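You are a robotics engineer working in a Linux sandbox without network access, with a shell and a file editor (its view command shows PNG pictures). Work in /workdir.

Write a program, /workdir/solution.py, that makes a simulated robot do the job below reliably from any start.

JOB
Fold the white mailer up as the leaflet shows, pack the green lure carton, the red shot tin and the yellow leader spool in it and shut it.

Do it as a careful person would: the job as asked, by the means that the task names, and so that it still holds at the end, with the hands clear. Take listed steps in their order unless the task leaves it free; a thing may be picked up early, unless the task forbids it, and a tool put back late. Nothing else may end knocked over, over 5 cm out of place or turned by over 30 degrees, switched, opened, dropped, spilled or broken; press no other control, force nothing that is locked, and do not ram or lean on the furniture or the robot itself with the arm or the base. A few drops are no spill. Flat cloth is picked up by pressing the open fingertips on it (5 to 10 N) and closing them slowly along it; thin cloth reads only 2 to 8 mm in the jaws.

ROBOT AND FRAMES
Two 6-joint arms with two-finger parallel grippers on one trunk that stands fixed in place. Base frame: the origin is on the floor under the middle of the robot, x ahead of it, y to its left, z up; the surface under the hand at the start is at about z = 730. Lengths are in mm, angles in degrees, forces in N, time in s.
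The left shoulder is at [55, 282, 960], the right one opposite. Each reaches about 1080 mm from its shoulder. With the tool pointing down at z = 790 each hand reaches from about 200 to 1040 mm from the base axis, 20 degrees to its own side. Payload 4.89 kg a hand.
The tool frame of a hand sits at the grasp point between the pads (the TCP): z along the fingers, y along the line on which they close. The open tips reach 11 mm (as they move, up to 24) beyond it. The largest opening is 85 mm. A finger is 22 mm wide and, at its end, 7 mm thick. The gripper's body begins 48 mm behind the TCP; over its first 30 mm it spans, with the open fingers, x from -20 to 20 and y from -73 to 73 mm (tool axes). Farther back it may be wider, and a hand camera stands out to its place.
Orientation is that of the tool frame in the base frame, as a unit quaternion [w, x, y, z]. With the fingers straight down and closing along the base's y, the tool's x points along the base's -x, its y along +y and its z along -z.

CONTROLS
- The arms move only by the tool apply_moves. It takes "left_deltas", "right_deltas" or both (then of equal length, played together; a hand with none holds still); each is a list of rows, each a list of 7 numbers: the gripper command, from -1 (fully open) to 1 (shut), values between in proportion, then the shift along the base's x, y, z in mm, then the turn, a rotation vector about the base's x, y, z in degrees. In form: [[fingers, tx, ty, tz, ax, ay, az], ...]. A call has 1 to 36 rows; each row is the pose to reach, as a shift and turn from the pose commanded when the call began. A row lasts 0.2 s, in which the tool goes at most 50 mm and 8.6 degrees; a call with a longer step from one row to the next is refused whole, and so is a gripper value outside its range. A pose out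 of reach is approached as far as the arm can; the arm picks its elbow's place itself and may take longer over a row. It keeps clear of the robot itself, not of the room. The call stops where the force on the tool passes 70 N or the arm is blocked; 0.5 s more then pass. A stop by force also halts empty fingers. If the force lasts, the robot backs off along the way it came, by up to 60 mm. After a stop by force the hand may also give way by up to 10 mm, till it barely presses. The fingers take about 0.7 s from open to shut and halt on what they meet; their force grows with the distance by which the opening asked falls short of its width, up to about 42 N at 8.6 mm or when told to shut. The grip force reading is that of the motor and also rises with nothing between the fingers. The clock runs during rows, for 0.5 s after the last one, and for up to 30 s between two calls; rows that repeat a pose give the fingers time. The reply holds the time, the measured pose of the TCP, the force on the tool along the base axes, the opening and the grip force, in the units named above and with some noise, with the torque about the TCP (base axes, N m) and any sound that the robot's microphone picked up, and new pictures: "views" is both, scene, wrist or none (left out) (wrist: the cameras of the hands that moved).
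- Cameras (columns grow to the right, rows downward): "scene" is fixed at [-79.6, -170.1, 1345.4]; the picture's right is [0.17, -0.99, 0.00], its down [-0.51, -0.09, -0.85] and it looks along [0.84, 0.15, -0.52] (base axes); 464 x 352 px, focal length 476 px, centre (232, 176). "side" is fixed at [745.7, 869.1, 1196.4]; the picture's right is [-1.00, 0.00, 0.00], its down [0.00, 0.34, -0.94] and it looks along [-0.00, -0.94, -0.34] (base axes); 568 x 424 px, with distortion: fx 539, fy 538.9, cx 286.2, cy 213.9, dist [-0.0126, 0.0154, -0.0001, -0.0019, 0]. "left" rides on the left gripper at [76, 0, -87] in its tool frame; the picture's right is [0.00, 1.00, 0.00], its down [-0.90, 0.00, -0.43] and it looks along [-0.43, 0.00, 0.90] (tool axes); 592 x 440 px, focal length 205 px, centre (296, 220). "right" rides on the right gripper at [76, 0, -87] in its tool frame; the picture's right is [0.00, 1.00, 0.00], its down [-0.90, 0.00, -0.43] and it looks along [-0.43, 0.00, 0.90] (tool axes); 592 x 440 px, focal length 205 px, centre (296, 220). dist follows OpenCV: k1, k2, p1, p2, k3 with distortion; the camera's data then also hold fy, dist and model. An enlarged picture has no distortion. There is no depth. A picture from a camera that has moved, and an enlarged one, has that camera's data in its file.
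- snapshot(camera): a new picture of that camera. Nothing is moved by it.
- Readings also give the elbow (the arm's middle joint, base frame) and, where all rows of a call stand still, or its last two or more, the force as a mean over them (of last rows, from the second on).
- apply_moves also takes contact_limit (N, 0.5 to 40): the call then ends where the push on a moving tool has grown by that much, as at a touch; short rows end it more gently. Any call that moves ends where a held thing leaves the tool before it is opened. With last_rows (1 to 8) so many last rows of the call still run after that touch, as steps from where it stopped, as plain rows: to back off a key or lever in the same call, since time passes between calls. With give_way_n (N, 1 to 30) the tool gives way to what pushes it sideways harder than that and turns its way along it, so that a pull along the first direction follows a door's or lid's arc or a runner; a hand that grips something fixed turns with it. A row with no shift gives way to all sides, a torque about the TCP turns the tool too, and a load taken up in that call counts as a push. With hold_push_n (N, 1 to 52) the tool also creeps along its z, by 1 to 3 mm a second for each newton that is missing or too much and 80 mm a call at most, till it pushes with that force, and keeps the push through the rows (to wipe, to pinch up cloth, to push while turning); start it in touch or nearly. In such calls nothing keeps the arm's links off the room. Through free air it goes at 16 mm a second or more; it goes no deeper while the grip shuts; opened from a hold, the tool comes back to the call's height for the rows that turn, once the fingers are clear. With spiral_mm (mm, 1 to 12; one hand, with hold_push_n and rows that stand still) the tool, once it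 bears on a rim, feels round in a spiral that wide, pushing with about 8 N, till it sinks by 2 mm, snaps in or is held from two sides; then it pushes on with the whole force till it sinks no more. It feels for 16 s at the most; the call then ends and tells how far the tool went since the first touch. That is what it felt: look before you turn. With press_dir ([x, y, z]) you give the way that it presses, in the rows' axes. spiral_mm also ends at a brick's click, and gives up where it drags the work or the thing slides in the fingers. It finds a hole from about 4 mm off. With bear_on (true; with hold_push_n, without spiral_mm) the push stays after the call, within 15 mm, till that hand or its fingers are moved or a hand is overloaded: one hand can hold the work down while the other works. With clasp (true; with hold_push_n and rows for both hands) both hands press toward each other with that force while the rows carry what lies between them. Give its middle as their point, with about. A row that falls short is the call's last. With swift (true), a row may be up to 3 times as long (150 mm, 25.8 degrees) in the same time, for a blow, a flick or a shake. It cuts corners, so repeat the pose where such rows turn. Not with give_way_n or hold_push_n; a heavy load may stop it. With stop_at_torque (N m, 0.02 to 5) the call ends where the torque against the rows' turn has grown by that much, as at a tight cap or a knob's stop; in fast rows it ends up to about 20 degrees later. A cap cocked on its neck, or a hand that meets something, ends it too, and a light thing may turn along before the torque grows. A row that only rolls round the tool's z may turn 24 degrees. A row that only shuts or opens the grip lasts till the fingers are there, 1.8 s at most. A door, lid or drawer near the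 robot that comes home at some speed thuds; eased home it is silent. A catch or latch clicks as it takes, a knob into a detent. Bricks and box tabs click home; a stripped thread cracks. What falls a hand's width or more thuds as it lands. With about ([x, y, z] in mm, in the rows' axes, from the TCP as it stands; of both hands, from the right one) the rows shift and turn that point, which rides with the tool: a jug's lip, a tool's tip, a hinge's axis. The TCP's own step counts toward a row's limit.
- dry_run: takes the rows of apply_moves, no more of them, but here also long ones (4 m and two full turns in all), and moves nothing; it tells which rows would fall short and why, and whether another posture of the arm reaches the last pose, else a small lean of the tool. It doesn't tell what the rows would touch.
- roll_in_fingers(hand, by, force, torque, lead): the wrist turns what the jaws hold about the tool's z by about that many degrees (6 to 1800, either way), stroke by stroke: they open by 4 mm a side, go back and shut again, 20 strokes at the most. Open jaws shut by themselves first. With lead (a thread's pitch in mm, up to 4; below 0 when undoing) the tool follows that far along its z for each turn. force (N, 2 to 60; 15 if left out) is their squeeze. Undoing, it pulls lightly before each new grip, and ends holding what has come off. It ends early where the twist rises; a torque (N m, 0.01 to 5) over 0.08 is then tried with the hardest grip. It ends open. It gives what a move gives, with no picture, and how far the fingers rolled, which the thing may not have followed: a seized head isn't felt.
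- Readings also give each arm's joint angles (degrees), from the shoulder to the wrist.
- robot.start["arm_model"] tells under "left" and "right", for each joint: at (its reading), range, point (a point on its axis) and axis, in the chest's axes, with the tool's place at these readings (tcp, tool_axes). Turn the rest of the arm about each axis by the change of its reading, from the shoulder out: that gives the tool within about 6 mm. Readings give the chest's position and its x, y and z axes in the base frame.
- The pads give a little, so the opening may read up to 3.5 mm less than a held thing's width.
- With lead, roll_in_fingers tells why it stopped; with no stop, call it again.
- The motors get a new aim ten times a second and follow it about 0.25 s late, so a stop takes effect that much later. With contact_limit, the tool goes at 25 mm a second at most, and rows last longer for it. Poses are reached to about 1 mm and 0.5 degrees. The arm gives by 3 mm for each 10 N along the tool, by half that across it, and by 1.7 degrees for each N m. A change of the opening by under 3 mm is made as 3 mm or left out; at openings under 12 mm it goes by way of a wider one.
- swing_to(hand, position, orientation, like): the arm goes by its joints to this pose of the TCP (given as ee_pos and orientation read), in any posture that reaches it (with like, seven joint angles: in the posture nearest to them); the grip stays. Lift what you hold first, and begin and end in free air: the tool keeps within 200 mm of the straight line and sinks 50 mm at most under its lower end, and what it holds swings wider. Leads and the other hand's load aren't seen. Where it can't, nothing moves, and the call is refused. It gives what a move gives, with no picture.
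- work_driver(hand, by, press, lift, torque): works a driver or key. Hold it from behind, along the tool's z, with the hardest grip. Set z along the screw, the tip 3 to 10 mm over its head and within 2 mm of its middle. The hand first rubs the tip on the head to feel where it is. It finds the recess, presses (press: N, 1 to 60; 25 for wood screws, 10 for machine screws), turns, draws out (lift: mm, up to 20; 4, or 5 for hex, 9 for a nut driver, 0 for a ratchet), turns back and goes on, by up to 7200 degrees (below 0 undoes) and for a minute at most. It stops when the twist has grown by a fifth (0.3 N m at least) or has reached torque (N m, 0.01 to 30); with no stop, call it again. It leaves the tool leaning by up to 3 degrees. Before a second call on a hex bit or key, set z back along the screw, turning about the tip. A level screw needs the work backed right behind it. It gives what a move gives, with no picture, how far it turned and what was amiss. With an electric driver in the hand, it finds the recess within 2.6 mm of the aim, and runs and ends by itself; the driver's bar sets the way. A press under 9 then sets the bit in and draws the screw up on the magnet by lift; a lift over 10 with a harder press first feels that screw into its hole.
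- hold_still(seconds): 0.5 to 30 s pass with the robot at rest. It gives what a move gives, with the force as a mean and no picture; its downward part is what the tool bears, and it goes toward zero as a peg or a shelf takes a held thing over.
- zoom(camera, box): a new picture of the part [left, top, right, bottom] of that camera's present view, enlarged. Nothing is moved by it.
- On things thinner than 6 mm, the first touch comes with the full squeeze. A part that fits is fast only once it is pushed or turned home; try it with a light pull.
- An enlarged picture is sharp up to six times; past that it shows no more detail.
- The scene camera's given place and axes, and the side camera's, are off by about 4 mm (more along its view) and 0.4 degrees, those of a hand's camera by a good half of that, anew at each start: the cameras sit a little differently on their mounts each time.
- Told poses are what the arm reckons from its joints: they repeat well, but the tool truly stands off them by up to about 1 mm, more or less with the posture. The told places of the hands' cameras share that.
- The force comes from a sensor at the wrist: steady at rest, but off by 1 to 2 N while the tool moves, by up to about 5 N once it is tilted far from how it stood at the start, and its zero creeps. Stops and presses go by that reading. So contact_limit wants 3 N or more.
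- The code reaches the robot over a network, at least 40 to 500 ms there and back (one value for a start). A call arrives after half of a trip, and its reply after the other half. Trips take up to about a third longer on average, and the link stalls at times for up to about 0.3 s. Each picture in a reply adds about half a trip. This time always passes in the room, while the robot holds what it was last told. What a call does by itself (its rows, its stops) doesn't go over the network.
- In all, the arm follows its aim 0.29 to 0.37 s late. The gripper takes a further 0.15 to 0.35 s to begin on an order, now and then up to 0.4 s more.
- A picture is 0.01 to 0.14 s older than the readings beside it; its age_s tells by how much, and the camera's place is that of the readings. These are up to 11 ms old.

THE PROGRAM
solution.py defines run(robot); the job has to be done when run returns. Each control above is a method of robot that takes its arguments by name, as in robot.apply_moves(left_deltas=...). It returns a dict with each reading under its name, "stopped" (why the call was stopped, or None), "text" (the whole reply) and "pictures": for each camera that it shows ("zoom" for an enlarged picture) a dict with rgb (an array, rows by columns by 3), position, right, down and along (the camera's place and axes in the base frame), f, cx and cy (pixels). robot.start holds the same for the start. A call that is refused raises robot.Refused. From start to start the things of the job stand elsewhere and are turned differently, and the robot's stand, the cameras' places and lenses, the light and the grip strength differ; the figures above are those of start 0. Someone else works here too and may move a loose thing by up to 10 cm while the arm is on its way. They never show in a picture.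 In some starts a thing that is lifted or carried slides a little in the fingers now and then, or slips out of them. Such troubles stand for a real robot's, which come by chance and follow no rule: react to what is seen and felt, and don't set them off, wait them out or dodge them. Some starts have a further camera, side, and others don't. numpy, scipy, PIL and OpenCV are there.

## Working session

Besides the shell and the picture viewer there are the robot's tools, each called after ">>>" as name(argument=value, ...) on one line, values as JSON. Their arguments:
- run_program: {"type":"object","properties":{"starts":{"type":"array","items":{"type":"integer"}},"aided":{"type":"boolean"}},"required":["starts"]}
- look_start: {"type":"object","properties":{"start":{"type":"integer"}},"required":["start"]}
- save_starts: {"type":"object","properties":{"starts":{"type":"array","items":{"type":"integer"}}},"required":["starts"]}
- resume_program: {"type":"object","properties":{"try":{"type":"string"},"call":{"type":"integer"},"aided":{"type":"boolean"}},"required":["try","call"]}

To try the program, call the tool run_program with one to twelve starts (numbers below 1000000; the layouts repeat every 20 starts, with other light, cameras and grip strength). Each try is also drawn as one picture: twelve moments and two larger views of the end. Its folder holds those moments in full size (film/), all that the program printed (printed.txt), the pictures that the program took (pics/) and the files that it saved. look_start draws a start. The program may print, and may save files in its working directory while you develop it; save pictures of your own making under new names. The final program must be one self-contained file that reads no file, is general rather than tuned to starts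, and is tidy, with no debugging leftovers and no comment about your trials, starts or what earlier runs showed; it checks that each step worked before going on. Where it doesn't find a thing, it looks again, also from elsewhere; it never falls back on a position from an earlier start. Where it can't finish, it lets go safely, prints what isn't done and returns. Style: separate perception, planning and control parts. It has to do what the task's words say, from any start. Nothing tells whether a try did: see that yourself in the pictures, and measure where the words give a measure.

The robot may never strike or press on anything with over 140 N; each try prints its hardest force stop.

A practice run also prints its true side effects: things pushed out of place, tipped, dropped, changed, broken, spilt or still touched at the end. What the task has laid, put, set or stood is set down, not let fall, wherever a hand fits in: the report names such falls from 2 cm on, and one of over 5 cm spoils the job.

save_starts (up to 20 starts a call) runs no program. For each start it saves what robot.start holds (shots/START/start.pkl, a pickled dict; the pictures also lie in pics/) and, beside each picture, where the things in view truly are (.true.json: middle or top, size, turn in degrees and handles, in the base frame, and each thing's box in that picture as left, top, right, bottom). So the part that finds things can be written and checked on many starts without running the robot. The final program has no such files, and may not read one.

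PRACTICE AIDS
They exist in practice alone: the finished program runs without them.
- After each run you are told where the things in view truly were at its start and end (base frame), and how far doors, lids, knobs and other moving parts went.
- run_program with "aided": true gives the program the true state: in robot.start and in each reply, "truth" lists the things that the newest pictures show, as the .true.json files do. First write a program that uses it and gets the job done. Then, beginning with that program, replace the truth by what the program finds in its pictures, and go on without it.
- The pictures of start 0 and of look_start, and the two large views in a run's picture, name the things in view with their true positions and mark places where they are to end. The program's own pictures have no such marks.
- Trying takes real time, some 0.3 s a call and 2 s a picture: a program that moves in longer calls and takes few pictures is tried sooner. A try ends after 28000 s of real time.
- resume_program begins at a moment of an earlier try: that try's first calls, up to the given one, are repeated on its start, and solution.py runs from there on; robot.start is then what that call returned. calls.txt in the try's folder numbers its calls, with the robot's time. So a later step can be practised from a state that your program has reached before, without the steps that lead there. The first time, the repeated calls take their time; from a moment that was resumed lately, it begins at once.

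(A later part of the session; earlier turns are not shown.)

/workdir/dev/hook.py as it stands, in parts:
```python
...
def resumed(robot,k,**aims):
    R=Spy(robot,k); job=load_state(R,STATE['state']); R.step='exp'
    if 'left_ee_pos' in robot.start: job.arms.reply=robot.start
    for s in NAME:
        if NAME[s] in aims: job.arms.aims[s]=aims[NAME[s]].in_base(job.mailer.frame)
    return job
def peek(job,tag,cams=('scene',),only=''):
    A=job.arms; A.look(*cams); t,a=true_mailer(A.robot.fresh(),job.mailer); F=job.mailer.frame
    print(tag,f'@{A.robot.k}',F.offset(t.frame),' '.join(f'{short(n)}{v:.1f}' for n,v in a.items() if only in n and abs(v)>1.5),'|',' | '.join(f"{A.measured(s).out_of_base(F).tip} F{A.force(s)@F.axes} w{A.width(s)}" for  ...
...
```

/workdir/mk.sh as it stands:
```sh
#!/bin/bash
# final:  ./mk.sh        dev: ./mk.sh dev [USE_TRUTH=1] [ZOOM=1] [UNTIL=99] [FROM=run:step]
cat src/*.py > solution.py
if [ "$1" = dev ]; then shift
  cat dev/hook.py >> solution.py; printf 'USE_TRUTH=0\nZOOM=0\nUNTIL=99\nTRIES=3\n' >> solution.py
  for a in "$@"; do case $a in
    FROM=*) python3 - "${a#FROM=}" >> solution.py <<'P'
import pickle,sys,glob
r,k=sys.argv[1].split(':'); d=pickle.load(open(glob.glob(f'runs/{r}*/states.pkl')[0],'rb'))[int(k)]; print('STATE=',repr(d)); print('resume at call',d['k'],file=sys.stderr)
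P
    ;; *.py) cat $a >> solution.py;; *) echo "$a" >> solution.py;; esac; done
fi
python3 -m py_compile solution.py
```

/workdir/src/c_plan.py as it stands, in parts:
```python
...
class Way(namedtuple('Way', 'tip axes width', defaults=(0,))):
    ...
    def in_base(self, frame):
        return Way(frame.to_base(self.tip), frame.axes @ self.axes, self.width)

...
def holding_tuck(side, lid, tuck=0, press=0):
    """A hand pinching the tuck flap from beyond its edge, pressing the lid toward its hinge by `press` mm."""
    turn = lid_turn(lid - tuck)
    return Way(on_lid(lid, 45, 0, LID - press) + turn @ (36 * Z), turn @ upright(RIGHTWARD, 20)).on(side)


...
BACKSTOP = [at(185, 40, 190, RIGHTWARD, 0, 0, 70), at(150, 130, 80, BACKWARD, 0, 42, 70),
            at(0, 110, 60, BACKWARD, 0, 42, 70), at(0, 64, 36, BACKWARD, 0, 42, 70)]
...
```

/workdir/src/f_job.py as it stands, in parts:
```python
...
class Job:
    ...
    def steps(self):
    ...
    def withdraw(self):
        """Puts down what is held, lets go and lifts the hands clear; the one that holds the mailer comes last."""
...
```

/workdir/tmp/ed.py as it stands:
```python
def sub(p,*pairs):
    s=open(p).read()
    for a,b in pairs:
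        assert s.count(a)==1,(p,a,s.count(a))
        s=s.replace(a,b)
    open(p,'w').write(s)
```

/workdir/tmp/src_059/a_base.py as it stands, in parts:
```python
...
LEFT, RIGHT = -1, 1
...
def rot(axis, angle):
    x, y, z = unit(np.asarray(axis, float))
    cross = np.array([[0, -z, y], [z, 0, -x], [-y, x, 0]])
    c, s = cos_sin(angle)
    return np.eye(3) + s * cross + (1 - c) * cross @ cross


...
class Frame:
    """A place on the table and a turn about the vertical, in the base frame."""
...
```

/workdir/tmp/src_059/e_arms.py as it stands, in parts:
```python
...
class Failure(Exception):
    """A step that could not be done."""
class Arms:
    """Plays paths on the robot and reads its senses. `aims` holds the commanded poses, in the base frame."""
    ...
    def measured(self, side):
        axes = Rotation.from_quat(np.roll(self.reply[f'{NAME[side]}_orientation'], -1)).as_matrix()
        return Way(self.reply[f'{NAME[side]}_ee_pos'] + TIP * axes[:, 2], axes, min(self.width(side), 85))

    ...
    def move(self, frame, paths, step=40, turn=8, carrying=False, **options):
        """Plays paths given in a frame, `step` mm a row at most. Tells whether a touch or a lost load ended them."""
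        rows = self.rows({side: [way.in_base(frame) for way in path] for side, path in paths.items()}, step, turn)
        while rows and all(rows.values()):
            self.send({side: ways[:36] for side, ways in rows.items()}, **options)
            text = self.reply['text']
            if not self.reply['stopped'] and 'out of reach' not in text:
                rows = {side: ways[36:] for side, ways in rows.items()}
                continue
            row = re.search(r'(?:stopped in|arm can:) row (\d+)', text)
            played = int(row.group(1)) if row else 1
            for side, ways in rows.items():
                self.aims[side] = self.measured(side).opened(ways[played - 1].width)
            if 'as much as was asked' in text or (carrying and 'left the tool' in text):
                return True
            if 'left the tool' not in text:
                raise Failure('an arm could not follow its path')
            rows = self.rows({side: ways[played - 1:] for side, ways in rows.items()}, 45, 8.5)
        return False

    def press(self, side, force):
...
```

```bash
cd /workdir; cat runs/0[3-5]*/moves.txt 2>/dev/null | grep -o 'hand out of reach.*' | sed 's/row [0-9]*/row N/g' | cut -c48-210 | sort | uniq -c | sort -rn | head -14
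```

```text
      4  can: row N (row N: the arm would meet the other arm; short by 15.0 mm and 0.0 degrees)
      4  can: row N (row N: the arm would meet the other arm; short by 12.0 mm and 6.0 degrees)
      3  can: row N (row N: the arm would meet the other arm; short by 11.0 mm and 6.0 degrees)
      3  can: row N (row N: joint 3 at its end (1 is at the shoulder); short by 4.0 mm and 6.0 degrees)
      2  can: row N (row N: the arm would meet the robot's body; short by 14.0 mm and 0.0 degrees)
      1  can: row N (row N: the arm would meet the other arm; short by 9.0 mm and 5.0 degrees)
      1  can: row N (row N: the arm would meet the other arm; short by 5.0 mm and 0.0 degrees)
      1  can: row N (row N: the arm would meet the other arm; short by 3.0 mm and 0.0 degrees)
      1  can: row N (row N: the arm would meet the other arm; short by 16.0 mm and 1.0 degrees)
      1  can: row N (row N: the arm would meet the other arm; short by 16.0 mm and 0.0 degrees)
      1  can: row N (row N: the arm would meet the other arm; short by 14.0 mm and 0.0 degrees)
      1  can: row N (row N: the arm would meet the other arm; short by 13.0 mm and 0.0 degrees)
      1  can: row N (row N: the arm can't take that pose from this posture; short by 0.0 mm and 4.0 degrees)
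      1  can: row N (row N: joint 6 at its end (1 is at the shoulder); short by 2.0 mm and 6.0 degrees)
```

```bash
cd /workdir; python3 - <<'E'
exec(open('tmp/ed.py').read())
sub('src/e_arms.py',
('''            if 'left the tool' not in text:
                raise Failure('an arm could not follow its path')
            rows = self.rows({side: ways[played - 1:] for side, ways in rows.items()}, 45, 8.5)
        return False
''','''            if 'left the tool' in text:
                played -= 1
            elif not self.nearly_reached():
                raise Failure('an arm could not follow its path')
            rows = self.rows({side: ways[played:] for side, ways in rows.items()}, 45, 8.5)
        return False

    def nearly_reached(self):
        """Whether the last call ended only because a row lay just beyond what the joints allow."""
        text = self.reply['text']
        misses = np.array(re.findall(r'short by ([\\d.]+) mm and ([\\d.]+) degrees', text), float)
        return misses.size > 0 and misses.max() < 8 and 'would meet' not in text
'''))
E
cat > dev/exp1018.py <<'E'

def run(robot):
    d=pickle.loads(zlib.decompress(base64.b64decode(STATE['state']))); job=resumed(robot,245); A=job.arms; A.robot.step='tuck'
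    r=A.measured(RIGHT); w=BACKSTOP[-1]
    M=r.axes@w.axes.T; yaw=np.degrees(np.arctan2(M[1,0],M[0,0])); o=r.tip-rot(Z,yaw)@w.tip; F=job.mailer.frame=job.stand=Frame(o[0],o[1],yaw)
    A.aims={LEFT:holding_tuck(LEFT,78,0,3).in_base(F),RIGHT:w.in_base(F)}; job.eyes.mounts={c:np.zeros(6) for c in job.eyes.mounts}
    global BACKSTOP_
    keep=BACKSTOP[:]; BACKSTOP[:]=keep[-1:]
    if STRICT: Arms.nearly_reached=lambda self: False
    for name,step in job.steps()[15:]:
        for _ in range(4):
            try: step(); break
            except Failure as e:
                print('FAILED',name,A.robot.k,e); BACKSTOP[:]=keep; job.withdraw(); peek(job,'after',only='lid')
        BACKSTOP[:]=keep
    print('done')
E
sed -i '/global BACKSTOP_/d' dev/exp1018.py; ./mk.sh dev FROM=059_start78:15 STRICT=1 dev/exp1018.py
```

```text
resume at call 213
```

>>> resume_program(try="061_start1018", call=245, aided=true)

```text
start 1018: the program ran to its end; ended at 534 s after 26 calls; force stops 0; side effects: none; picture: runs/064_start1018/film.png
truly, at the start (base frame, mm): white mailer middle [362.0, 234.0, 731.0], turned -104.0 degrees; green lure carton middle [320.0, 570.0, 738.0], turned 169.0 degrees; white mailer inside top [366.0, 233.0, 733.0], turned -104.0 degrees; red shot tin middle [433.0, 619.0, 738.0], turned -45.0 degrees; yellow leader spool middle [316.0, 650.0, 738.0], turned 95.0 degrees; white mailer right lid wing middle [507.0, 90.0, 731.0], turned to 0.0 degrees (shut 90.0, open 0.0); white mailer tuck flap middle [612.0, 173.0, 731.0], turned to -0.0 degrees (shut 90.0, open 0.0); white mailer lid middle [532.0, 193.0, 731.0], turned to -0.0 degrees (shut 90.0, open 0.0); white mailer right back ear middle [419.0, 102.0, 731.0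], turned to 0.0 degrees (shut 90.0, open 0.0); white mailer back wall middle [448.0, 213.0, 731.0], turned to -0.0 degrees (shut 90.0, open 0.0); white mailer right outer wall middle [332.0, 113.0, 731.0], turned to -0.0 degrees (shut 90.0, open 0.0); white mailer right wall top middle [324.0, 79.0, 731.0], turned to 0.0 degrees (shut 90.0, open 0.0); white mailer right inner wall middle [316.0, 46.0, 731.0], turned to 0.0 degrees (shut 90.0, open 0.0); white mailer left lid wing middle [557.0, 295.0, 731.0], turned to 0.0 degrees (shut 90.0, open 0.0); arbor press ram middle [560.0, 1150.0, 1047.0], slid to 55.6 (shut 0.0, open 56.0); white mailer left back ear middle [474.0, 325.0, 731.0], turned to 0.0 degrees (shut 90.0, open 0.0)
truly, at the end (base frame, mm): yellow leader spool middle [444.0, 95.0, 774.0], turned -44.0 degrees; white mailer left wall top middle [513.0, 154.0, 794.0], turned to 93.5 degrees (shut 90.0, open 0.0); white mailer right wall top middle [376.0, 36.0, 794.0], turned to 91.2 degrees (shut 90.0, open 0.0); white mailer left lid wing middle [506.0, 147.0, 770.0], turned to 94.2 degrees (shut 90.0, open 0.0); white mailer left outer wall middle [515.0, 156.0, 763.0], turned to 89.6 degrees (shut 90.0, open 0.0); white mailer left inner wall middle [510.0, 151.0, 763.0], turned to 85.8 degrees (shut 90.0, open 0.0); white mailer right outer wall middle [373.0, 34.0, 763.0], turned to 89.6 degrees (shut 90.0, open 0.0); white mailer right lid wing middle [383.0, 42.0, 770.0], turned to 93.2 degrees (shut 90.0, open 0.0); white mailer right inner wall middle [379.0, 39.0, 763.0], turned to 88.2 degrees (shut 90.0, open 0.0); white mailer lid middle [444.0, 95.0, 793.0], turned to 90.3 degrees (shut 90.0, open 0.0); white mailer tuck flap middle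 [409.0, 136.0, 764.0], turned to 89.3 degrees (shut 90.0, open 0.0); white mailer front wall middle [407.0, 138.0, 763.0], turned to 89.2 degrees (shut 90.0, open 0.0); white mailer back wall middle [481.0, 53.0, 763.0], turned to 91.2 degrees (shut 90.0, open 0.0); leaflet middle [614.0, 592.0, 863.0], turned -90.0 degrees; leaflet middle [826.0, 495.0, 863.0], turned 90.0 degrees
truly, parts that move: white mailer right lid wing turns from 90 (shut) to 0 (open) degrees: 0 at the start, 0 to 93.4 on the way, 93.2 at the end; white mailer tuck flap turns from 90 (shut) to 0 (open) degrees: -0 at the start, -0 to 115.4 on the way, 89.3 at the end; white mailer lid turns from 90 (shut) to 0 (open) degrees: -0 at the start, -19.3 to 90.3 on the way, 90.3 at the end; white mailer right back ear turns from 90 (shut) to 0 (open) degrees: 0 at the start, 0 to 0 on the way, 0 at the end; white mailer back wall turns from 90 (shut) to 0 (open) degrees: -0 at the start, -0 to 91.2 on the way, 91.2 at the end; white mailer right outer wall turns from 90 (shut) to 0 (open) degrees: -0 at the start, -0 to 89.6 on the way, 89.6 at the end; white mailer right wall top turns from 90 (shut) to 0 (open) degrees: 0 at the start, 0 to 91.2 on the way, 91.2 at the end; white mailer right inner wall turns from 90 (shut) to 0 (open) degrees: 0 at the start, 0 to 88.2 on the way, 88.2 at the end
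   !248 left hand out of reach, approached as far as the arm can: row 6 (row 6: joint 6 at its end (1 is at the shoulder); short by 5.0 mm and 0.0 degrees)
FAILED folding the tuck flap 248 an arm could not follow its path
   !249 left hand out of reach, approached as far as the arm can: row 4 (row 4: joint 6 at its end (1 is at the shoulder); short by 14.0 mm and 0.0 degrees)
   !250 left hand out of reach, approached as far as the arm can: row 1 (row 1: joint 6 at its end (1 is at the shoulder); short by 16.0 mm and 0.0 degrees)
after @253 [-1.3  2.  -0. ] li20.5 | [-44.8 -31.7 165.5] F[-0.7  0.4  2.7] w25.2 | [  0.6  93.6 189.3] F[ 0.7  0.3 -0.1] w85.2
done
```

```bash
cd /workdir; ./mk.sh dev FROM=059_start78:15 STRICT=0 dev/exp1018.py
```

```text
resume at call 213
```

>>> resume_program(try="061_start1018", call=245, aided=true)

```text
start 1018: the program ran to its end; ended at 518 s after 16 calls; force stops 0; side effects: none; picture: runs/065_start1018/film.png
truly, at the start (base frame, mm): white mailer middle [362.0, 234.0, 731.0], turned -104.0 degrees; green lure carton middle [320.0, 570.0, 738.0], turned 169.0 degrees; white mailer inside top [366.0, 233.0, 733.0], turned -104.0 degrees; red shot tin middle [433.0, 619.0, 738.0], turned -45.0 degrees; yellow leader spool middle [316.0, 650.0, 738.0], turned 95.0 degrees; white mailer right lid wing middle [507.0, 90.0, 731.0], turned to 0.0 degrees (shut 90.0, open 0.0); white mailer tuck flap middle [612.0, 173.0, 731.0], turned to -0.0 degrees (shut 90.0, open 0.0); white mailer lid middle [532.0, 193.0, 731.0], turned to -0.0 degrees (shut 90.0, open 0.0); white mailer right back ear middle [419.0, 102.0, 731.0], turned to 0.0 degrees (shut 90.0, open 0.0); white mailer back wall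 middle [448.0, 213.0, 731.0], turned to -0.0 degrees (shut 90.0, open 0.0); white mailer right outer wall middle [332.0, 113.0, 731.0], turned to -0.0 degrees (shut 90.0, open 0.0); white mailer right wall top middle [324.0, 79.0, 731.0], turned to 0.0 degrees (shut 90.0, open 0.0); white mailer right inner wall middle [316.0, 46.0, 731.0], turned to 0.0 degrees (shut 90.0, open 0.0); white mailer left lid wing middle [557.0, 295.0, 731.0], turned to 0.0 degrees (shut 90.0, open 0.0); arbor press ram middle [560.0, 1150.0, 1047.0], slid to 55.6 (shut 0.0, open 56.0); white mailer left back ear middle [474.0, 325.0, 731.0], turned to 0.0 degrees (shut 90.0, open 0.0)
truly, at the end (base frame, mm): yellow leader spool middle [444.0, 95.0, 774.0], turned -43.0 degrees; white mailer left wall top middle [512.0, 155.0, 794.0], turned to 93.5 degrees (shut 90.0, open 0.0); white mailer right wall top middle [378.0, 35.0, 794.0], turned to 91.2 degrees (shut 90.0, open 0.0); white mailer left lid wing middle [505.0, 148.0, 769.0], turned to 94.2 degrees (shut 90.0, open 0.0); white mailer left outer wall middle [515.0, 157.0, 763.0], turned to 89.6 degrees (shut 90.0, open 0.0); white mailer left inner wall middle [509.0, 152.0, 763.0], turned to 85.8 degrees (shut 90.0, open 0.0); white mailer right outer wall middle [375.0, 33.0, 763.0], turned to 89.6 degrees (shut 90.0, open 0.0); white mailer right lid wing middle [385.0, 41.0, 769.0], turned to 93.2 degrees (shut 90.0, open 0.0); white mailer right inner wall middle [380.0, 38.0, 763.0], turned to 88.2 degrees (shut 90.0, open 0.0); white mailer lid middle [445.0, 95.0, 792.0], turned to 91.2 degrees (shut 90.0, open 0.0); white mailer front wall middle [407.0, 137.0, 763.0], turned to 89.2 degrees (shut 90.0, open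 0.0); white mailer tuck flap middle [409.0, 135.0, 762.0], turned to 88.4 degrees (shut 90.0, open 0.0); white mailer back wall middle [482.0, 53.0, 763.0], turned to 91.2 degrees (shut 90.0, open 0.0); leaflet middle [614.0, 592.0, 863.0], turned -90.0 degrees; leaflet middle [826.0, 495.0, 863.0], turned 90.0 degrees
truly, parts that move: white mailer right lid wing turns from 90 (shut) to 0 (open) degrees: 0 at the start, 0 to 93.4 on the way, 93.2 at the end; white mailer tuck flap turns from 90 (shut) to 0 (open) degrees: -0 at the start, -0 to 116.8 on the way, 88.4 at the end; white mailer lid turns from 90 (shut) to 0 (open) degrees: -0 at the start, -19.3 to 91.2 on the way, 91.2 at the end; white mailer right back ear turns from 90 (shut) to 0 (open) degrees: 0 at the start, 0 to 0 on the way, 0 at the end; white mailer back wall turns from 90 (shut) to 0 (open) degrees: -0 at the start, -0 to 91.2 on the way, 91.2 at the end; white mailer right outer wall turns from 90 (shut) to 0 (open) degrees: -0 at the start, -0 to 89.6 on the way, 89.6 at the end; white mailer right wall top turns from 90 (shut) to 0 (open) degrees: 0 at the start, 0 to 91.2 on the way, 91.2 at the end; white mailer right inner wall turns from 90 (shut) to 0 (open) degrees: 0 at the start, 0 to 88.2 on the way, 88.2 at the end
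   !248 left hand out of reach, approached as far as the arm can: row 6 (row 6: joint 6 at its end (1 is at the shoulder); short by 5.0 mm and 0.0 degrees)
   !249 left hand out of reach, approached as far as the arm can: row 1 (row 1: joint 6 at its end (1 is at the shoulder); short by 4.0 mm and 0.0 degrees)
done
```

```bash
cd /workdir; ./mk.sh; awk 'length>120{print FILENAME": "FNR}' solution.py; grep -n 'self.rolls\|\.rolls(' solution.py; rm -rf tmp/src_066; cp -r src tmp/src_066; cp solution.py tmp/solution_066.py
```

```text
(no output)
```

>>> run_program(starts=[2018,2038,2004,2005,2006,2013,2058,2024,2010,2016,2001,2011], aided=false)

```text
start 2018: the program ran to its end; ended at 408 s after 224 calls; force stops 0; side effects: none; picture: runs/066_start2018/film.png
truly, at the start (base frame, mm): white mailer middle [362.0, 234.0, 731.0], turned -104.0 degrees; green lure carton middle [320.0, 570.0, 738.0], turned 169.0 degrees; white mailer inside top [366.0, 233.0, 733.0], turned -104.0 degrees; red shot tin middle [433.0, 619.0, 738.0], turned -45.0 degrees; yellow leader spool middle [316.0, 650.0, 738.0], turned 95.0 degrees; white mailer right lid wing middle [507.0, 90.0, 731.0], turned to 0.0 degrees (shut 90.0, open 0.0); white mailer tuck flap middle [612.0, 173.0, 731.0], turned to -0.0 degrees (shut 90.0, open 0.0); white mailer right back ear middle [419.0, 102.0, 731.0], turned to 0.0 degrees (shut 90.0, open 0.0); white mailer lid middle [532.0, 193.0, 731.0], turned to -0.0 degrees (shut 90.0, open 0.0); white mailer back wall middle [448.0, 213.0, 731.0], turned to -0.0 degrees (shut 90.0, open 0.0); white mailer right wall top middle [324.0, 79.0, 731.0], turned to 0.0 degrees (shut 90.0, open 0.0); white mailer right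 inner wall middle [316.0, 46.0, 731.0], turned to 0.0 degrees (shut 90.0, open 0.0); white mailer right outer wall middle [332.0, 113.0, 731.0], turned to -0.0 degrees (shut 90.0, open 0.0); white mailer left lid wing middle [557.0, 295.0, 731.0], turned to 0.0 degrees (shut 90.0, open 0.0); arbor press ram middle [560.0, 1150.0, 1047.0], slid to 55.6 (shut 0.0, open 56.0); wiring chart middle [826.0, -235.0, 863.0], turned 90.0 degrees
truly, at the end (base frame, mm): white mailer middle [458.0, 97.0, 731.0], turned -136.0 degrees; green lure carton middle [455.0, 97.0, 741.0], turned 44.0 degrees; white mailer inside top [461.0, 95.0, 733.0], turned -136.0 degrees; red shot tin middle [459.0, 99.0, 758.0], turned -135.0 degrees; yellow leader spool middle [459.0, 98.0, 774.0], turned -40.0 degrees; white mailer left wall top middle [522.0, 161.0, 794.0], turned to 93.3 degrees (shut 90.0, open 0.0); white mailer right wall top middle [393.0, 34.0, 794.0], turned to 91.0 degrees (shut 90.0, open 0.0); white mailer left front ear middle [500.0, 183.0, 762.0], turned to 89.5 degrees (shut 90.0, open 0.0); white mailer left lid wing middle [515.0, 153.0, 770.0], turned to 94.1 degrees (shut 90.0, open 0.0); white mailer left outer wall middle [525.0, 163.0, 763.0], turned to 89.6 degrees (shut 90.0, open 0.0); white mailer left inner wall middle [519.0, 158.0, 763.0], turned to 86.1 degrees (shut 90.0, open 0.0); white mailer right back ear middle [415.0, 12.0, 761.0], turned to 89.5 degrees (shut 90.0, open 0.0); white mailer right outer wall middle [391.0, 32.0, 763.0], turned to 89.6 degrees (shut 90.0, open 0.0); white mailer right lid wing middle [401.0, 41.0, 770.0], turned to 94.0 degrees (shut 90.0, open 0.0); white mailer left back ear middle [544.0, 139.0, 761.0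], turned to 89.5 degrees (shut 90.0, open 0.0); white mailer right inner wall middle [396.0, 37.0, 763.0], turned to 88.3 degrees (shut 90.0, open 0.0)
truly, parts that move: white mailer right lid wing turns from 90 (shut) to 0 (open) degrees: 0 at the start, 0 to 94.3 on the way, 94 at the end; white mailer tuck flap turns from 90 (shut) to 0 (open) degrees: -0 at the start, -0 to 114 on the way, 89.4 at the end; white mailer right back ear turns from 90 (shut) to 0 (open) degrees: 0 at the start, -69.9 to 91.3 on the way, 89.5 at the end; white mailer lid turns from 90 (shut) to 0 (open) degrees: -0 at the start, -76.2 to 90.2 on the way, 90.2 at the end; white mailer back wall turns from 90 (shut) to 0 (open) degrees: -0 at the start, -0.1 to 161 on the way, 91.2 at the end; white mailer right wall top turns from 90 (shut) to 0 (open) degrees: 0 at the start, 0 to 94 on the way, 91 at the end; white mailer right inner wall turns from 90 (shut) to 0 (open) degrees: 0 at the start, 0 to 110.6 on the way, 88.3 at the end; white mailer right outer wall turns from 90 (shut) to 0 (open) degrees: -0 at the start, -0 to 90.4 on the way, 89.6 at the end
The mailer is folded, packed and shut.

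start 2038: the program ran to its end; ended at 484 s after 228 calls; force stops 0; side effects: none; picture: runs/066_start2038/film.png
truly, at the start (base frame, mm): white mailer middle [362.0, 234.0, 731.0], turned -104.0 degrees; green lure carton middle [320.0, 570.0, 738.0], turned 169.0 degrees; white mailer inside top [366.0, 233.0, 733.0], turned -104.0 degrees; red shot tin middle [433.0, 619.0, 738.0], turned -45.0 degrees; yellow leader spool middle [316.0, 650.0, 738.0], turned 95.0 degrees; white mailer right lid wing middle [507.0, 90.0, 731.0], turned to 0.0 degrees (shut 90.0, open 0.0); white mailer tuck flap middle [612.0, 173.0, 731.0], turned to -0.0 degrees (shut 90.0, open 0.0); white mailer lid middle [532.0, 193.0, 731.0], turned to -0.0 degrees (shut 90.0, open 0.0); white mailer right back ear middle [419.0, 102.0, 731.0], turned to 0.0 degrees (shut 90.0, open 0.0); white mailer back wall middle [448.0, 213.0, 731.0], turned to -0.0 degrees (shut 90.0, open 0.0); leaflet middle [614.0, 592.0, 863.0], turned -90.0 degrees; white mailer left inner wall middle [409.0, 423.0, 731.0], turned to 0.0 degrees (shut 90.0, open 0.0); white mailer left lid wing middle [557.0, 295.0, 731.0], turned to 0.0 degrees (shut 90.0, open 0.0); white mailer left wall top middle [400.0, 390.0, 731.0], turned to 0.0 degrees (shut 90.0, open 0.0); white mailer right outer wall middle [332.0, 113.0, 731.0], turned to -0.0 degrees (shut 90.0, open 0.0); white mailer left outer wall middle [392.0, 356.0, 731.0], turned to -0.0 degrees (shut 90.0, open 0.0)
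truly, at the end (base frame, mm): white mailer middle [459.0, 100.0, 731.0], turned -136.0 degrees; green lure carton middle [456.0, 98.0, 741.0], turned 45.0 degrees; white mailer inside top [462.0, 97.0, 733.0], turned -136.0 degrees; red shot tin middle [460.0, 101.0, 758.0], turned -136.0 degrees; yellow leader spool middle [460.0, 101.0, 774.0], turned -40.0 degrees; white mailer left wall top middle [523.0, 163.0, 794.0], turned to 93.2 degrees (shut 90.0, open 0.0); white mailer right wall top middle [394.0, 37.0, 794.0], turned to 91.8 degrees (shut 90.0, open 0.0); white mailer left front ear middle [501.0, 185.0, 762.0], turned to 89.5 degrees (shut 90.0, open 0.0); white mailer left lid wing middle [517.0, 155.0, 770.0], turned to 94.1 degrees (shut 90.0, open 0.0); white mailer left outer wall middle [526.0, 165.0, 763.0], turned to 89.6 degrees (shut 90.0, open 0.0); white mailer left inner wall middle [521.0, 160.0, 763.0], turned to 86.1 degrees (shut 90.0, open 0.0); white mailer right back ear middle [416.0, 15.0, 761.0], turned to 89.5 degrees (shut 90.0, open 0.0); white mailer right outer wall middle [392.0, 34.0, 763.0], turned to 89.6 degrees (shut 90.0, open 0.0); white mailer right lid wing middle [402.0, 43.0, 770.0], turned to 94.1 degrees (shut 90.0, open 0.0); white mailer right inner wall middle [397.0, 39.0, 763.0], turned to 87.6 degrees (shut 90.0, open 0.0); white mailer left back ear middle [545.0, 140.0, 761.0], turned to 89.5 degrees (shut 90.0, open 0.0)
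truly, parts that move: white mailer right lid wing turns from 90 (shut) to 0 (open) degrees: 0 at the start, 0 to 94.3 on the way, 94.1 at the end; white mailer tuck flap turns from 90 (shut) to 0 (open) degrees: -0 at the start, -0.2 to 113.1 on the way, 89 at the end; white mailer lid turns from 90 (shut) to 0 (open) degrees: -0 at the start, -77.9 to 90.7 on the way, 90.7 at the end; white mailer right back ear turns from 90 (shut) to 0 (open) degrees: 0 at the start, -76.2 to 92.3 on the way, 89.5 at the end; white mailer back wall turns from 90 (shut) to 0 (open) degrees: -0 at the start, -0 to 162.5 on the way, 91.1 at the end; white mailer left inner wall turns from 90 (shut) to 0 (open) degrees: 0 at the start, 0 to 104.6 on the way, 86.1 at the end; white mailer left lid wing turns from 90 (shut) to 0 (open) degrees: 0 at the start, 0 to 94.5 on the way, 94.1 at the end; white mailer left wall top turns from 90 (shut) to 0 (open) degrees: 0 at the start, 0 to 99.2 on the way, 93.2 at the end
The mailer is folded, packed and shut.

start 2004: the program ran to its end; ended at 376 s after 203 calls; force stops 0; side effects: none; picture: runs/066_start2004/film.png
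truly, at the start (base frame, mm): white mailer middle [490.0, -194.0, 731.0], turned -138.0 degrees; green lure carton middle [621.0, 53.0, 738.0], turned -7.0 degrees; white mailer inside top [493.0, -197.0, 733.0], turned -138.0 degrees; red shot tin middle [790.0, 111.0, 738.0], turned -151.0 degrees; yellow leader spool middle [735.0, 223.0, 738.0], turned 47.0 degrees; white mailer tuck flap middle [661.0, -386.0, 731.0], turned to 0.0 degrees (shut 90.0, open 0.0); white mailer lid middle [606.0, -324.0, 731.0], turned to -0.0 degrees (shut 90.0, open 0.0); white mailer right lid wing middle [528.0, -394.0, 731.0], turned to 0.0 degrees (shut 90.0, open 0.0); white mailer left lid wing middle [685.0, -254.0, 731.0], turned to 0.0 degrees (shut 90.0, open 0.0); white mailer back wall middle [549.0, -259.0, 731.0], turned to -0.0 degrees (shut 90.0, open 0.0); white mailer right back ear middle [462.0, -335.0, 731.0], turned to 0.0 degrees (shut 90.0, open 0.0); white mailer left back ear middle [633.0, -182.0, 731.0], turned to 0.0 degrees (shut 90.0, open 0.0); reel foot middle [911.0, -532.0, 766.0], turned 45.0 degrees; white mailer left front ear middle [518.0, -52.0, 731.0], turned to -0.0 degrees (shut 90.0, open 0.0); red lead boot middle [740.0, -688.0, 754.0], turned -45.0 degrees; leaflet middle [970.0, -270.0, 863.0], turned 45.0 degrees
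truly, at the end (base frame, mm): white mailer middle [486.0, -89.0, 731.0], turned -147.0 degrees; green lure carton middle [488.0, -87.0, 741.0], turned 32.0 degrees; white mailer inside top [489.0, -92.0, 733.0], turned -147.0 degrees; red shot tin middle [487.0, -88.0, 758.0], turned -147.0 degrees; yellow leader spool middle [489.0, -90.0, 774.0], turned 78.0 degrees; white mailer left wall top middle [562.0, -40.0, 794.0], turned to 93.3 degrees (shut 90.0, open 0.0); white mailer right wall top middle [411.0, -138.0, 794.0], turned to 92.2 degrees (shut 90.0, open 0.0); white mailer left front ear middle [545.0, -13.0, 762.0], turned to 89.5 degrees (shut 90.0, open 0.0); white mailer left lid wing middle [554.0, -46.0, 770.0], turned to 94.1 degrees (shut 90.0, open 0.0); white mailer left outer wall middle [565.0, -38.0, 763.0], turned to 89.6 degrees (shut 90.0, open 0.0); white mailer left inner wall middle [559.0, -42.0, 763.0], turned to 86.1 degrees (shut 90.0, open 0.0); white mailer right back ear middle [427.0, -163.0, 761.0], turned to 89.5 degrees (shut 90.0, open 0.0); white mailer right outer wall middle [408.0, -139.0, 763.0], turned to 89.6 degrees (shut 90.0, open 0.0); white mailer right lid wing middle [419.0, -133.0, 770.0], turned to 94.1 degrees (shut 90.0, open 0.0); white mailer left back ear middle [579.0, -66.0, 761.0], turned to 89.5 degrees (shut 90.0, open 0.0); white mailer right inner wall middle [414.0, -135.0, 763.0], turned to 87.2 degrees (shut 90.0, open 0.0)
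truly, parts that move: white mailer tuck flap turns from 90 (shut) to 0 (open) degrees: 0 at the start, -0.2 to 113.9 on the way, 89.2 at the end; white mailer lid turns from 90 (shut) to 0 (open) degrees: -0 at the start, -77.6 to 90.5 on the way, 90.5 at the end; white mailer right lid wing turns from 90 (shut) to 0 (open) degrees: 0 at the start, 0 to 94.3 on the way, 94.1 at the end; white mailer left lid wing turns from 90 (shut) to 0 (open) degrees: 0 at the start, 0 to 94.5 on the way, 94.1 at the end; white mailer back wall turns from 90 (shut) to 0 (open) degrees: -0 at the start, -0.1 to 162.2 on the way, 91.2 at the end; white mailer right back ear turns from 90 (shut) to 0 (open) degrees: 0 at the start, -75.4 to 92.5 on the way, 89.5 at the end; white mailer left back ear turns from 90 (shut) to 0 (open) degrees: 0 at the start, -75.4 to 92.5 on the way, 89.5 at the end; white mailer left front ear turns from 90 (shut) to 0 (open) degrees: -0 at the start, -0 to 91.1 on the way, 89.5 at the end
The mailer is folded, packed and shut.

start 2005: the program ran to its end; ended at 473 s after 197 calls; force stops 0; side effects: none; picture: runs/066_start2005/film.png
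truly, at the start (base frame, mm): white mailer middle [672.0, -99.0, 731.0], turned -139.0 degrees; green lure carton middle [911.0, 47.0, 738.0], turned -42.0 degrees; white mailer inside top [674.0, -102.0, 733.0], turned -139.0 degrees; red shot tin middle [997.0, 63.0, 738.0], turned -123.0 degrees; yellow leader spool middle [983.0, 170.0, 738.0], turned 99.0 degrees; white mailer right inner wall middle [525.0, -225.0, 731.0], turned to 0.0 degrees (shut 90.0, open 0.0); white mailer right wall top middle [551.0, -203.0, 731.0], turned to 0.0 degrees (shut 90.0, open 0.0); white mailer right back ear middle [641.0, -240.0, 731.0], turned to 0.0 degrees (shut 90.0, open 0.0); white mailer right outer wall middle [577.0, -180.0, 731.0], turned to -0.0 degrees (shut 90.0, open 0.0); white mailer right lid wing middle [706.0, -300.0, 731.0], turned to 0.0 degrees (shut 90.0, open 0.0); white mailer right front ear middle [528.0, -108.0, 731.0], turned to -0.0 degrees (shut 90.0, open 0.0); white mailer back wall middle [729.0, -166.0, 731.0], turned to -0.0 degrees (shut 90.0, open 0.0); white mailer lid middle [785.0, -231.0, 731.0], turned to -0.0 degrees (shut 90.0, open 0.0); white mailer front wall middle [615.0, -32.0, 731.0], turned to -0.0 degrees (shut 90.0, open 0.0); white mailer tuck flap middle [839.0, -294.0, 731.0], turned to -0.0 degrees (shut 90.0, open 0.0); white mailer left back ear middle [815.0, -90.0, 731.0], turned to 0.0 degrees (shut 90.0, open 0.0)
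truly, at the end (base frame, mm): white mailer middle [572.0, -163.0, 731.0], turned -135.0 degrees; green lure carton middle [572.0, -163.0, 741.0], turned -135.0 degrees; white mailer inside top [575.0, -166.0, 733.0], turned -135.0 degrees; red shot tin middle [573.0, -163.0, 758.0], turned -132.0 degrees; yellow leader spool middle [572.0, -164.0, 774.0], turned -36.0 degrees; white mailer left wall top middle [636.0, -99.0, 794.0], turned to 92.4 degrees (shut 90.0, open 0.0); white mailer right wall top middle [509.0, -227.0, 794.0], turned to 91.8 degrees (shut 90.0, open 0.0); white mailer left front ear middle [613.0, -77.0, 762.0], turned to 89.5 degrees (shut 90.0, open 0.0); white mailer left lid wing middle [629.0, -106.0, 770.0], turned to 94.2 degrees (shut 90.0, open 0.0); white mailer left outer wall middle [638.0, -96.0, 763.0], turned to 89.6 degrees (shut 90.0, open 0.0); white mailer left inner wall middle [633.0, -102.0, 763.0], turned to 86.9 degrees (shut 90.0, open 0.0); white mailer right back ear middle [531.0, -249.0, 761.0], turned to 89.5 degrees (shut 90.0, open 0.0); white mailer right outer wall middle [507.0, -230.0, 763.0], turned to 89.6 degrees (shut 90.0, open 0.0); white mailer right lid wing middle [516.0, -221.0, 770.0], turned to 94.0 degrees (shut 90.0, open 0.0); white mailer right inner wall middle [512.0, -225.0, 763.0], turned to 87.6 degrees (shut 90.0, open 0.0); white mailer left back ear middle [657.0, -121.0, 761.0], turned to 89.5 degrees (shut 90.0, open 0.0)
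truly, parts that move: white mailer right inner wall turns from 90 (shut) to 0 (open) degrees: 0 at the start, 0 to 97.4 on the way, 87.6 at the end; white mailer right wall top turns from 90 (shut) to 0 (open) degrees: 0 at the start, 0 to 98.8 on the way, 91.8 at the end; white mailer right back ear turns from 90 (shut) to 0 (open) degrees: 0 at the start, -76.2 to 91.9 on the way, 89.5 at the end; white mailer right outer wall turns from 90 (shut) to 0 (open) degrees: -0 at the start, -0 to 90.4 on the way, 89.6 at the end; white mailer right lid wing turns from 90 (shut) to 0 (open) degrees: 0 at the start, 0 to 94.3 on the way, 94 at the end; white mailer right front ear turns from 90 (shut) to 0 (open) degrees: -0 at the start, -0 to 91.7 on the way, 89.5 at the end; white mailer back wall turns from 90 (shut) to 0 (open) degrees: -0 at the start, -0.1 to 162.5 on the way, 91.2 at the end; white mailer lid turns from 90 (shut) to 0 (open) degrees: -0 at the start, -77.5 to 90.4 on the way, 90.4 at the end
The mailer is folded, packed and shut.

start 2006: the program ran to its end; ended at 387 s after 198 calls; force stops 0; side effects: none; picture: runs/066_start2006/film.png
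truly, at the start (base frame, mm): white mailer middle [536.0, -49.0, 731.0], turned -147.0 degrees; green lure carton middle [803.0, 215.0, 738.0], turned -46.0 degrees; white mailer inside top [538.0, -52.0, 733.0], turned -147.0 degrees; red shot tin middle [685.0, 237.0, 738.0], turned -153.0 degrees; yellow leader spool middle [613.0, 178.0, 738.0], turned 153.0 degrees; white mailer back wall middle [584.0, -123.0, 731.0], turned to -0.0 degrees (shut 90.0, open 0.0); white mailer right back ear middle [487.0, -184.0, 731.0], turned to 0.0 degrees (shut 90.0, open 0.0); white mailer right lid wing middle [543.0, -253.0, 731.0], turned to 0.0 degrees (shut 90.0, open 0.0); white mailer lid middle [631.0, -195.0, 731.0], turned to -0.0 degrees (shut 90.0, open 0.0); white mailer right outer wall middle [431.0, -117.0, 731.0], turned to -0.0 degrees (shut 90.0, open 0.0); white mailer right wall top middle [402.0, -136.0, 731.0], turned to 0.0 degrees (shut 90.0, open 0.0); white mailer right inner wall middle [373.0, -155.0, 731.0], turned to 0.0 degrees (shut 90.0, open 0.0); white mailer left back ear middle [680.0, -59.0, 731.0], turned to 0.0 degrees (shut 90.0, open 0.0); white mailer tuck flap middle [676.0, -265.0, 731.0], turned to -0.0 degrees (shut 90.0, open 0.0); white mailer left lid wing middle [720.0, -138.0, 731.0], turned to 0.0 degrees (shut 90.0, open 0.0); white mailer front wall middle [488.0, 24.0, 731.0], turned to 0.0 degrees (shut 90.0, open 0.0)
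truly, at the end (base frame, mm): white mailer middle [461.0, -40.0, 731.0], turned -149.0 degrees; green lure carton middle [462.0, -37.0, 741.0], turned -148.0 degrees; white mailer inside top [463.0, -43.0, 733.0], turned -149.0 degrees; red shot tin middle [460.0, -38.0, 758.0], turned -149.0 degrees; yellow leader spool middle [459.0, -39.0, 774.0], turned -177.0 degrees; white mailer left wall top middle [538.0, 7.0, 794.0], turned to 93.3 degrees (shut 90.0, open 0.0); white mailer right wall top middle [384.0, -86.0, 794.0], turned to 91.3 degrees (shut 90.0, open 0.0); white mailer left front ear middle [521.0, 35.0, 762.0], turned to 89.5 degrees (shut 90.0, open 0.0); white mailer left lid wing middle [529.0, 2.0, 770.0], turned to 94.2 degrees (shut 90.0, open 0.0); white mailer left outer wall middle [540.0, 9.0, 763.0], turned to 89.6 degrees (shut 90.0, open 0.0); white mailer left inner wall middle [534.0, 5.0, 763.0], turned to 86.1 degrees (shut 90.0, open 0.0); white mailer right back ear middle [400.0, -113.0, 761.0], turned to 89.5 degrees (shut 90.0, open 0.0); white mailer right outer wall middle [381.0, -88.0, 763.0], turned to 89.6 degrees (shut 90.0, open 0.0); white mailer right lid wing middle [392.0, -82.0, 770.0], turned to 94.0 degrees (shut 90.0, open 0.0); white mailer left back ear middle [554.0, -19.0, 761.0], turned to 89.5 degrees (shut 90.0, open 0.0); white mailer right inner wall middle [387.0, -84.0, 763.0], turned to 88.1 degrees (shut 90.0, open 0.0)
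truly, parts that move: white mailer back wall turns from 90 (shut) to 0 (open) degrees: -0 at the start, -0.1 to 161.6 on the way, 91.2 at the end; white mailer right back ear turns from 90 (shut) to 0 (open) degrees: 0 at the start, -72.9 to 90.8 on the way, 89.5 at the end; white mailer right lid wing turns from 90 (shut) to 0 (open) degrees: 0 at the start, 0 to 94.3 on the way, 94 at the end; white mailer lid turns from 90 (shut) to 0 (open) degrees: -0 at the start, -76.3 to 90.2 on the way, 90.2 at the end; white mailer right outer wall turns from 90 (shut) to 0 (open) degrees: -0 at the start, -0 to 90.4 on the way, 89.6 at the end; white mailer right wall top turns from 90 (shut) to 0 (open) degrees: 0 at the start, 0 to 95.7 on the way, 91.3 at the end; white mailer right inner wall turns from 90 (shut) to 0 (open) degrees: 0 at the start, 0 to 105.2 on the way, 88.1 at the end; white mailer left back ear turns from 90 (shut) to 0 (open) degrees: 0 at the start, -72.9 to 92.2 on the way, 89.5 at the end
The mailer is folded, packed and shut.

start 2013: the program ran to its end; ended at 370 s after 196 calls; force stops 0; side effects: none; picture: runs/066_start2013/film.png
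truly, at the start (base frame, mm): white mailer middle [610.0, -49.0, 731.0], turned -146.0 degrees; green lure carton middle [904.0, 83.0, 738.0], turned 41.0 degrees; white mailer inside top [612.0, -53.0, 733.0], turned -146.0 degrees; red shot tin middle [937.0, 296.0, 738.0], turned 56.0 degrees; yellow leader spool middle [870.0, 205.0, 738.0], turned -94.0 degrees; white mailer right outer wall middle [506.0, -120.0, 731.0], turned to -0.0 degrees (shut 90.0, open 0.0); white mailer right back ear middle [564.0, -186.0, 731.0], turned to 0.0 degrees (shut 90.0, open 0.0); white mailer right wall top middle [478.0, -140.0, 731.0], turned to 0.0 degrees (shut 90.0, open 0.0); white mailer right inner wall middle [449.0, -159.0, 731.0], turned to 0.0 degrees (shut 90.0, open 0.0); white mailer back wall middle [659.0, -122.0, 731.0], turned to -0.0 degrees (shut 90.0, open 0.0); white mailer right front ear middle [466.0, -43.0, 731.0], turned to -0.0 degrees (shut 90.0, open 0.0); white mailer right lid wing middle [621.0, -253.0, 731.0], turned to 0.0 degrees (shut 90.0, open 0.0); white mailer front wall middle [560.0, 23.0, 731.0], turned to 0.0 degrees (shut 90.0, open 0.0); white mailer lid middle [708.0, -193.0, 731.0], turned to -0.0 degrees (shut 90.0, open 0.0); white mailer left back ear middle [753.0, -56.0, 731.0], turned to 0.0 degrees (shut 90.0, open 0.0); white mailer left outer wall middle [713.0, 21.0, 731.0], turned to -0.0 degrees (shut 90.0, open 0.0)
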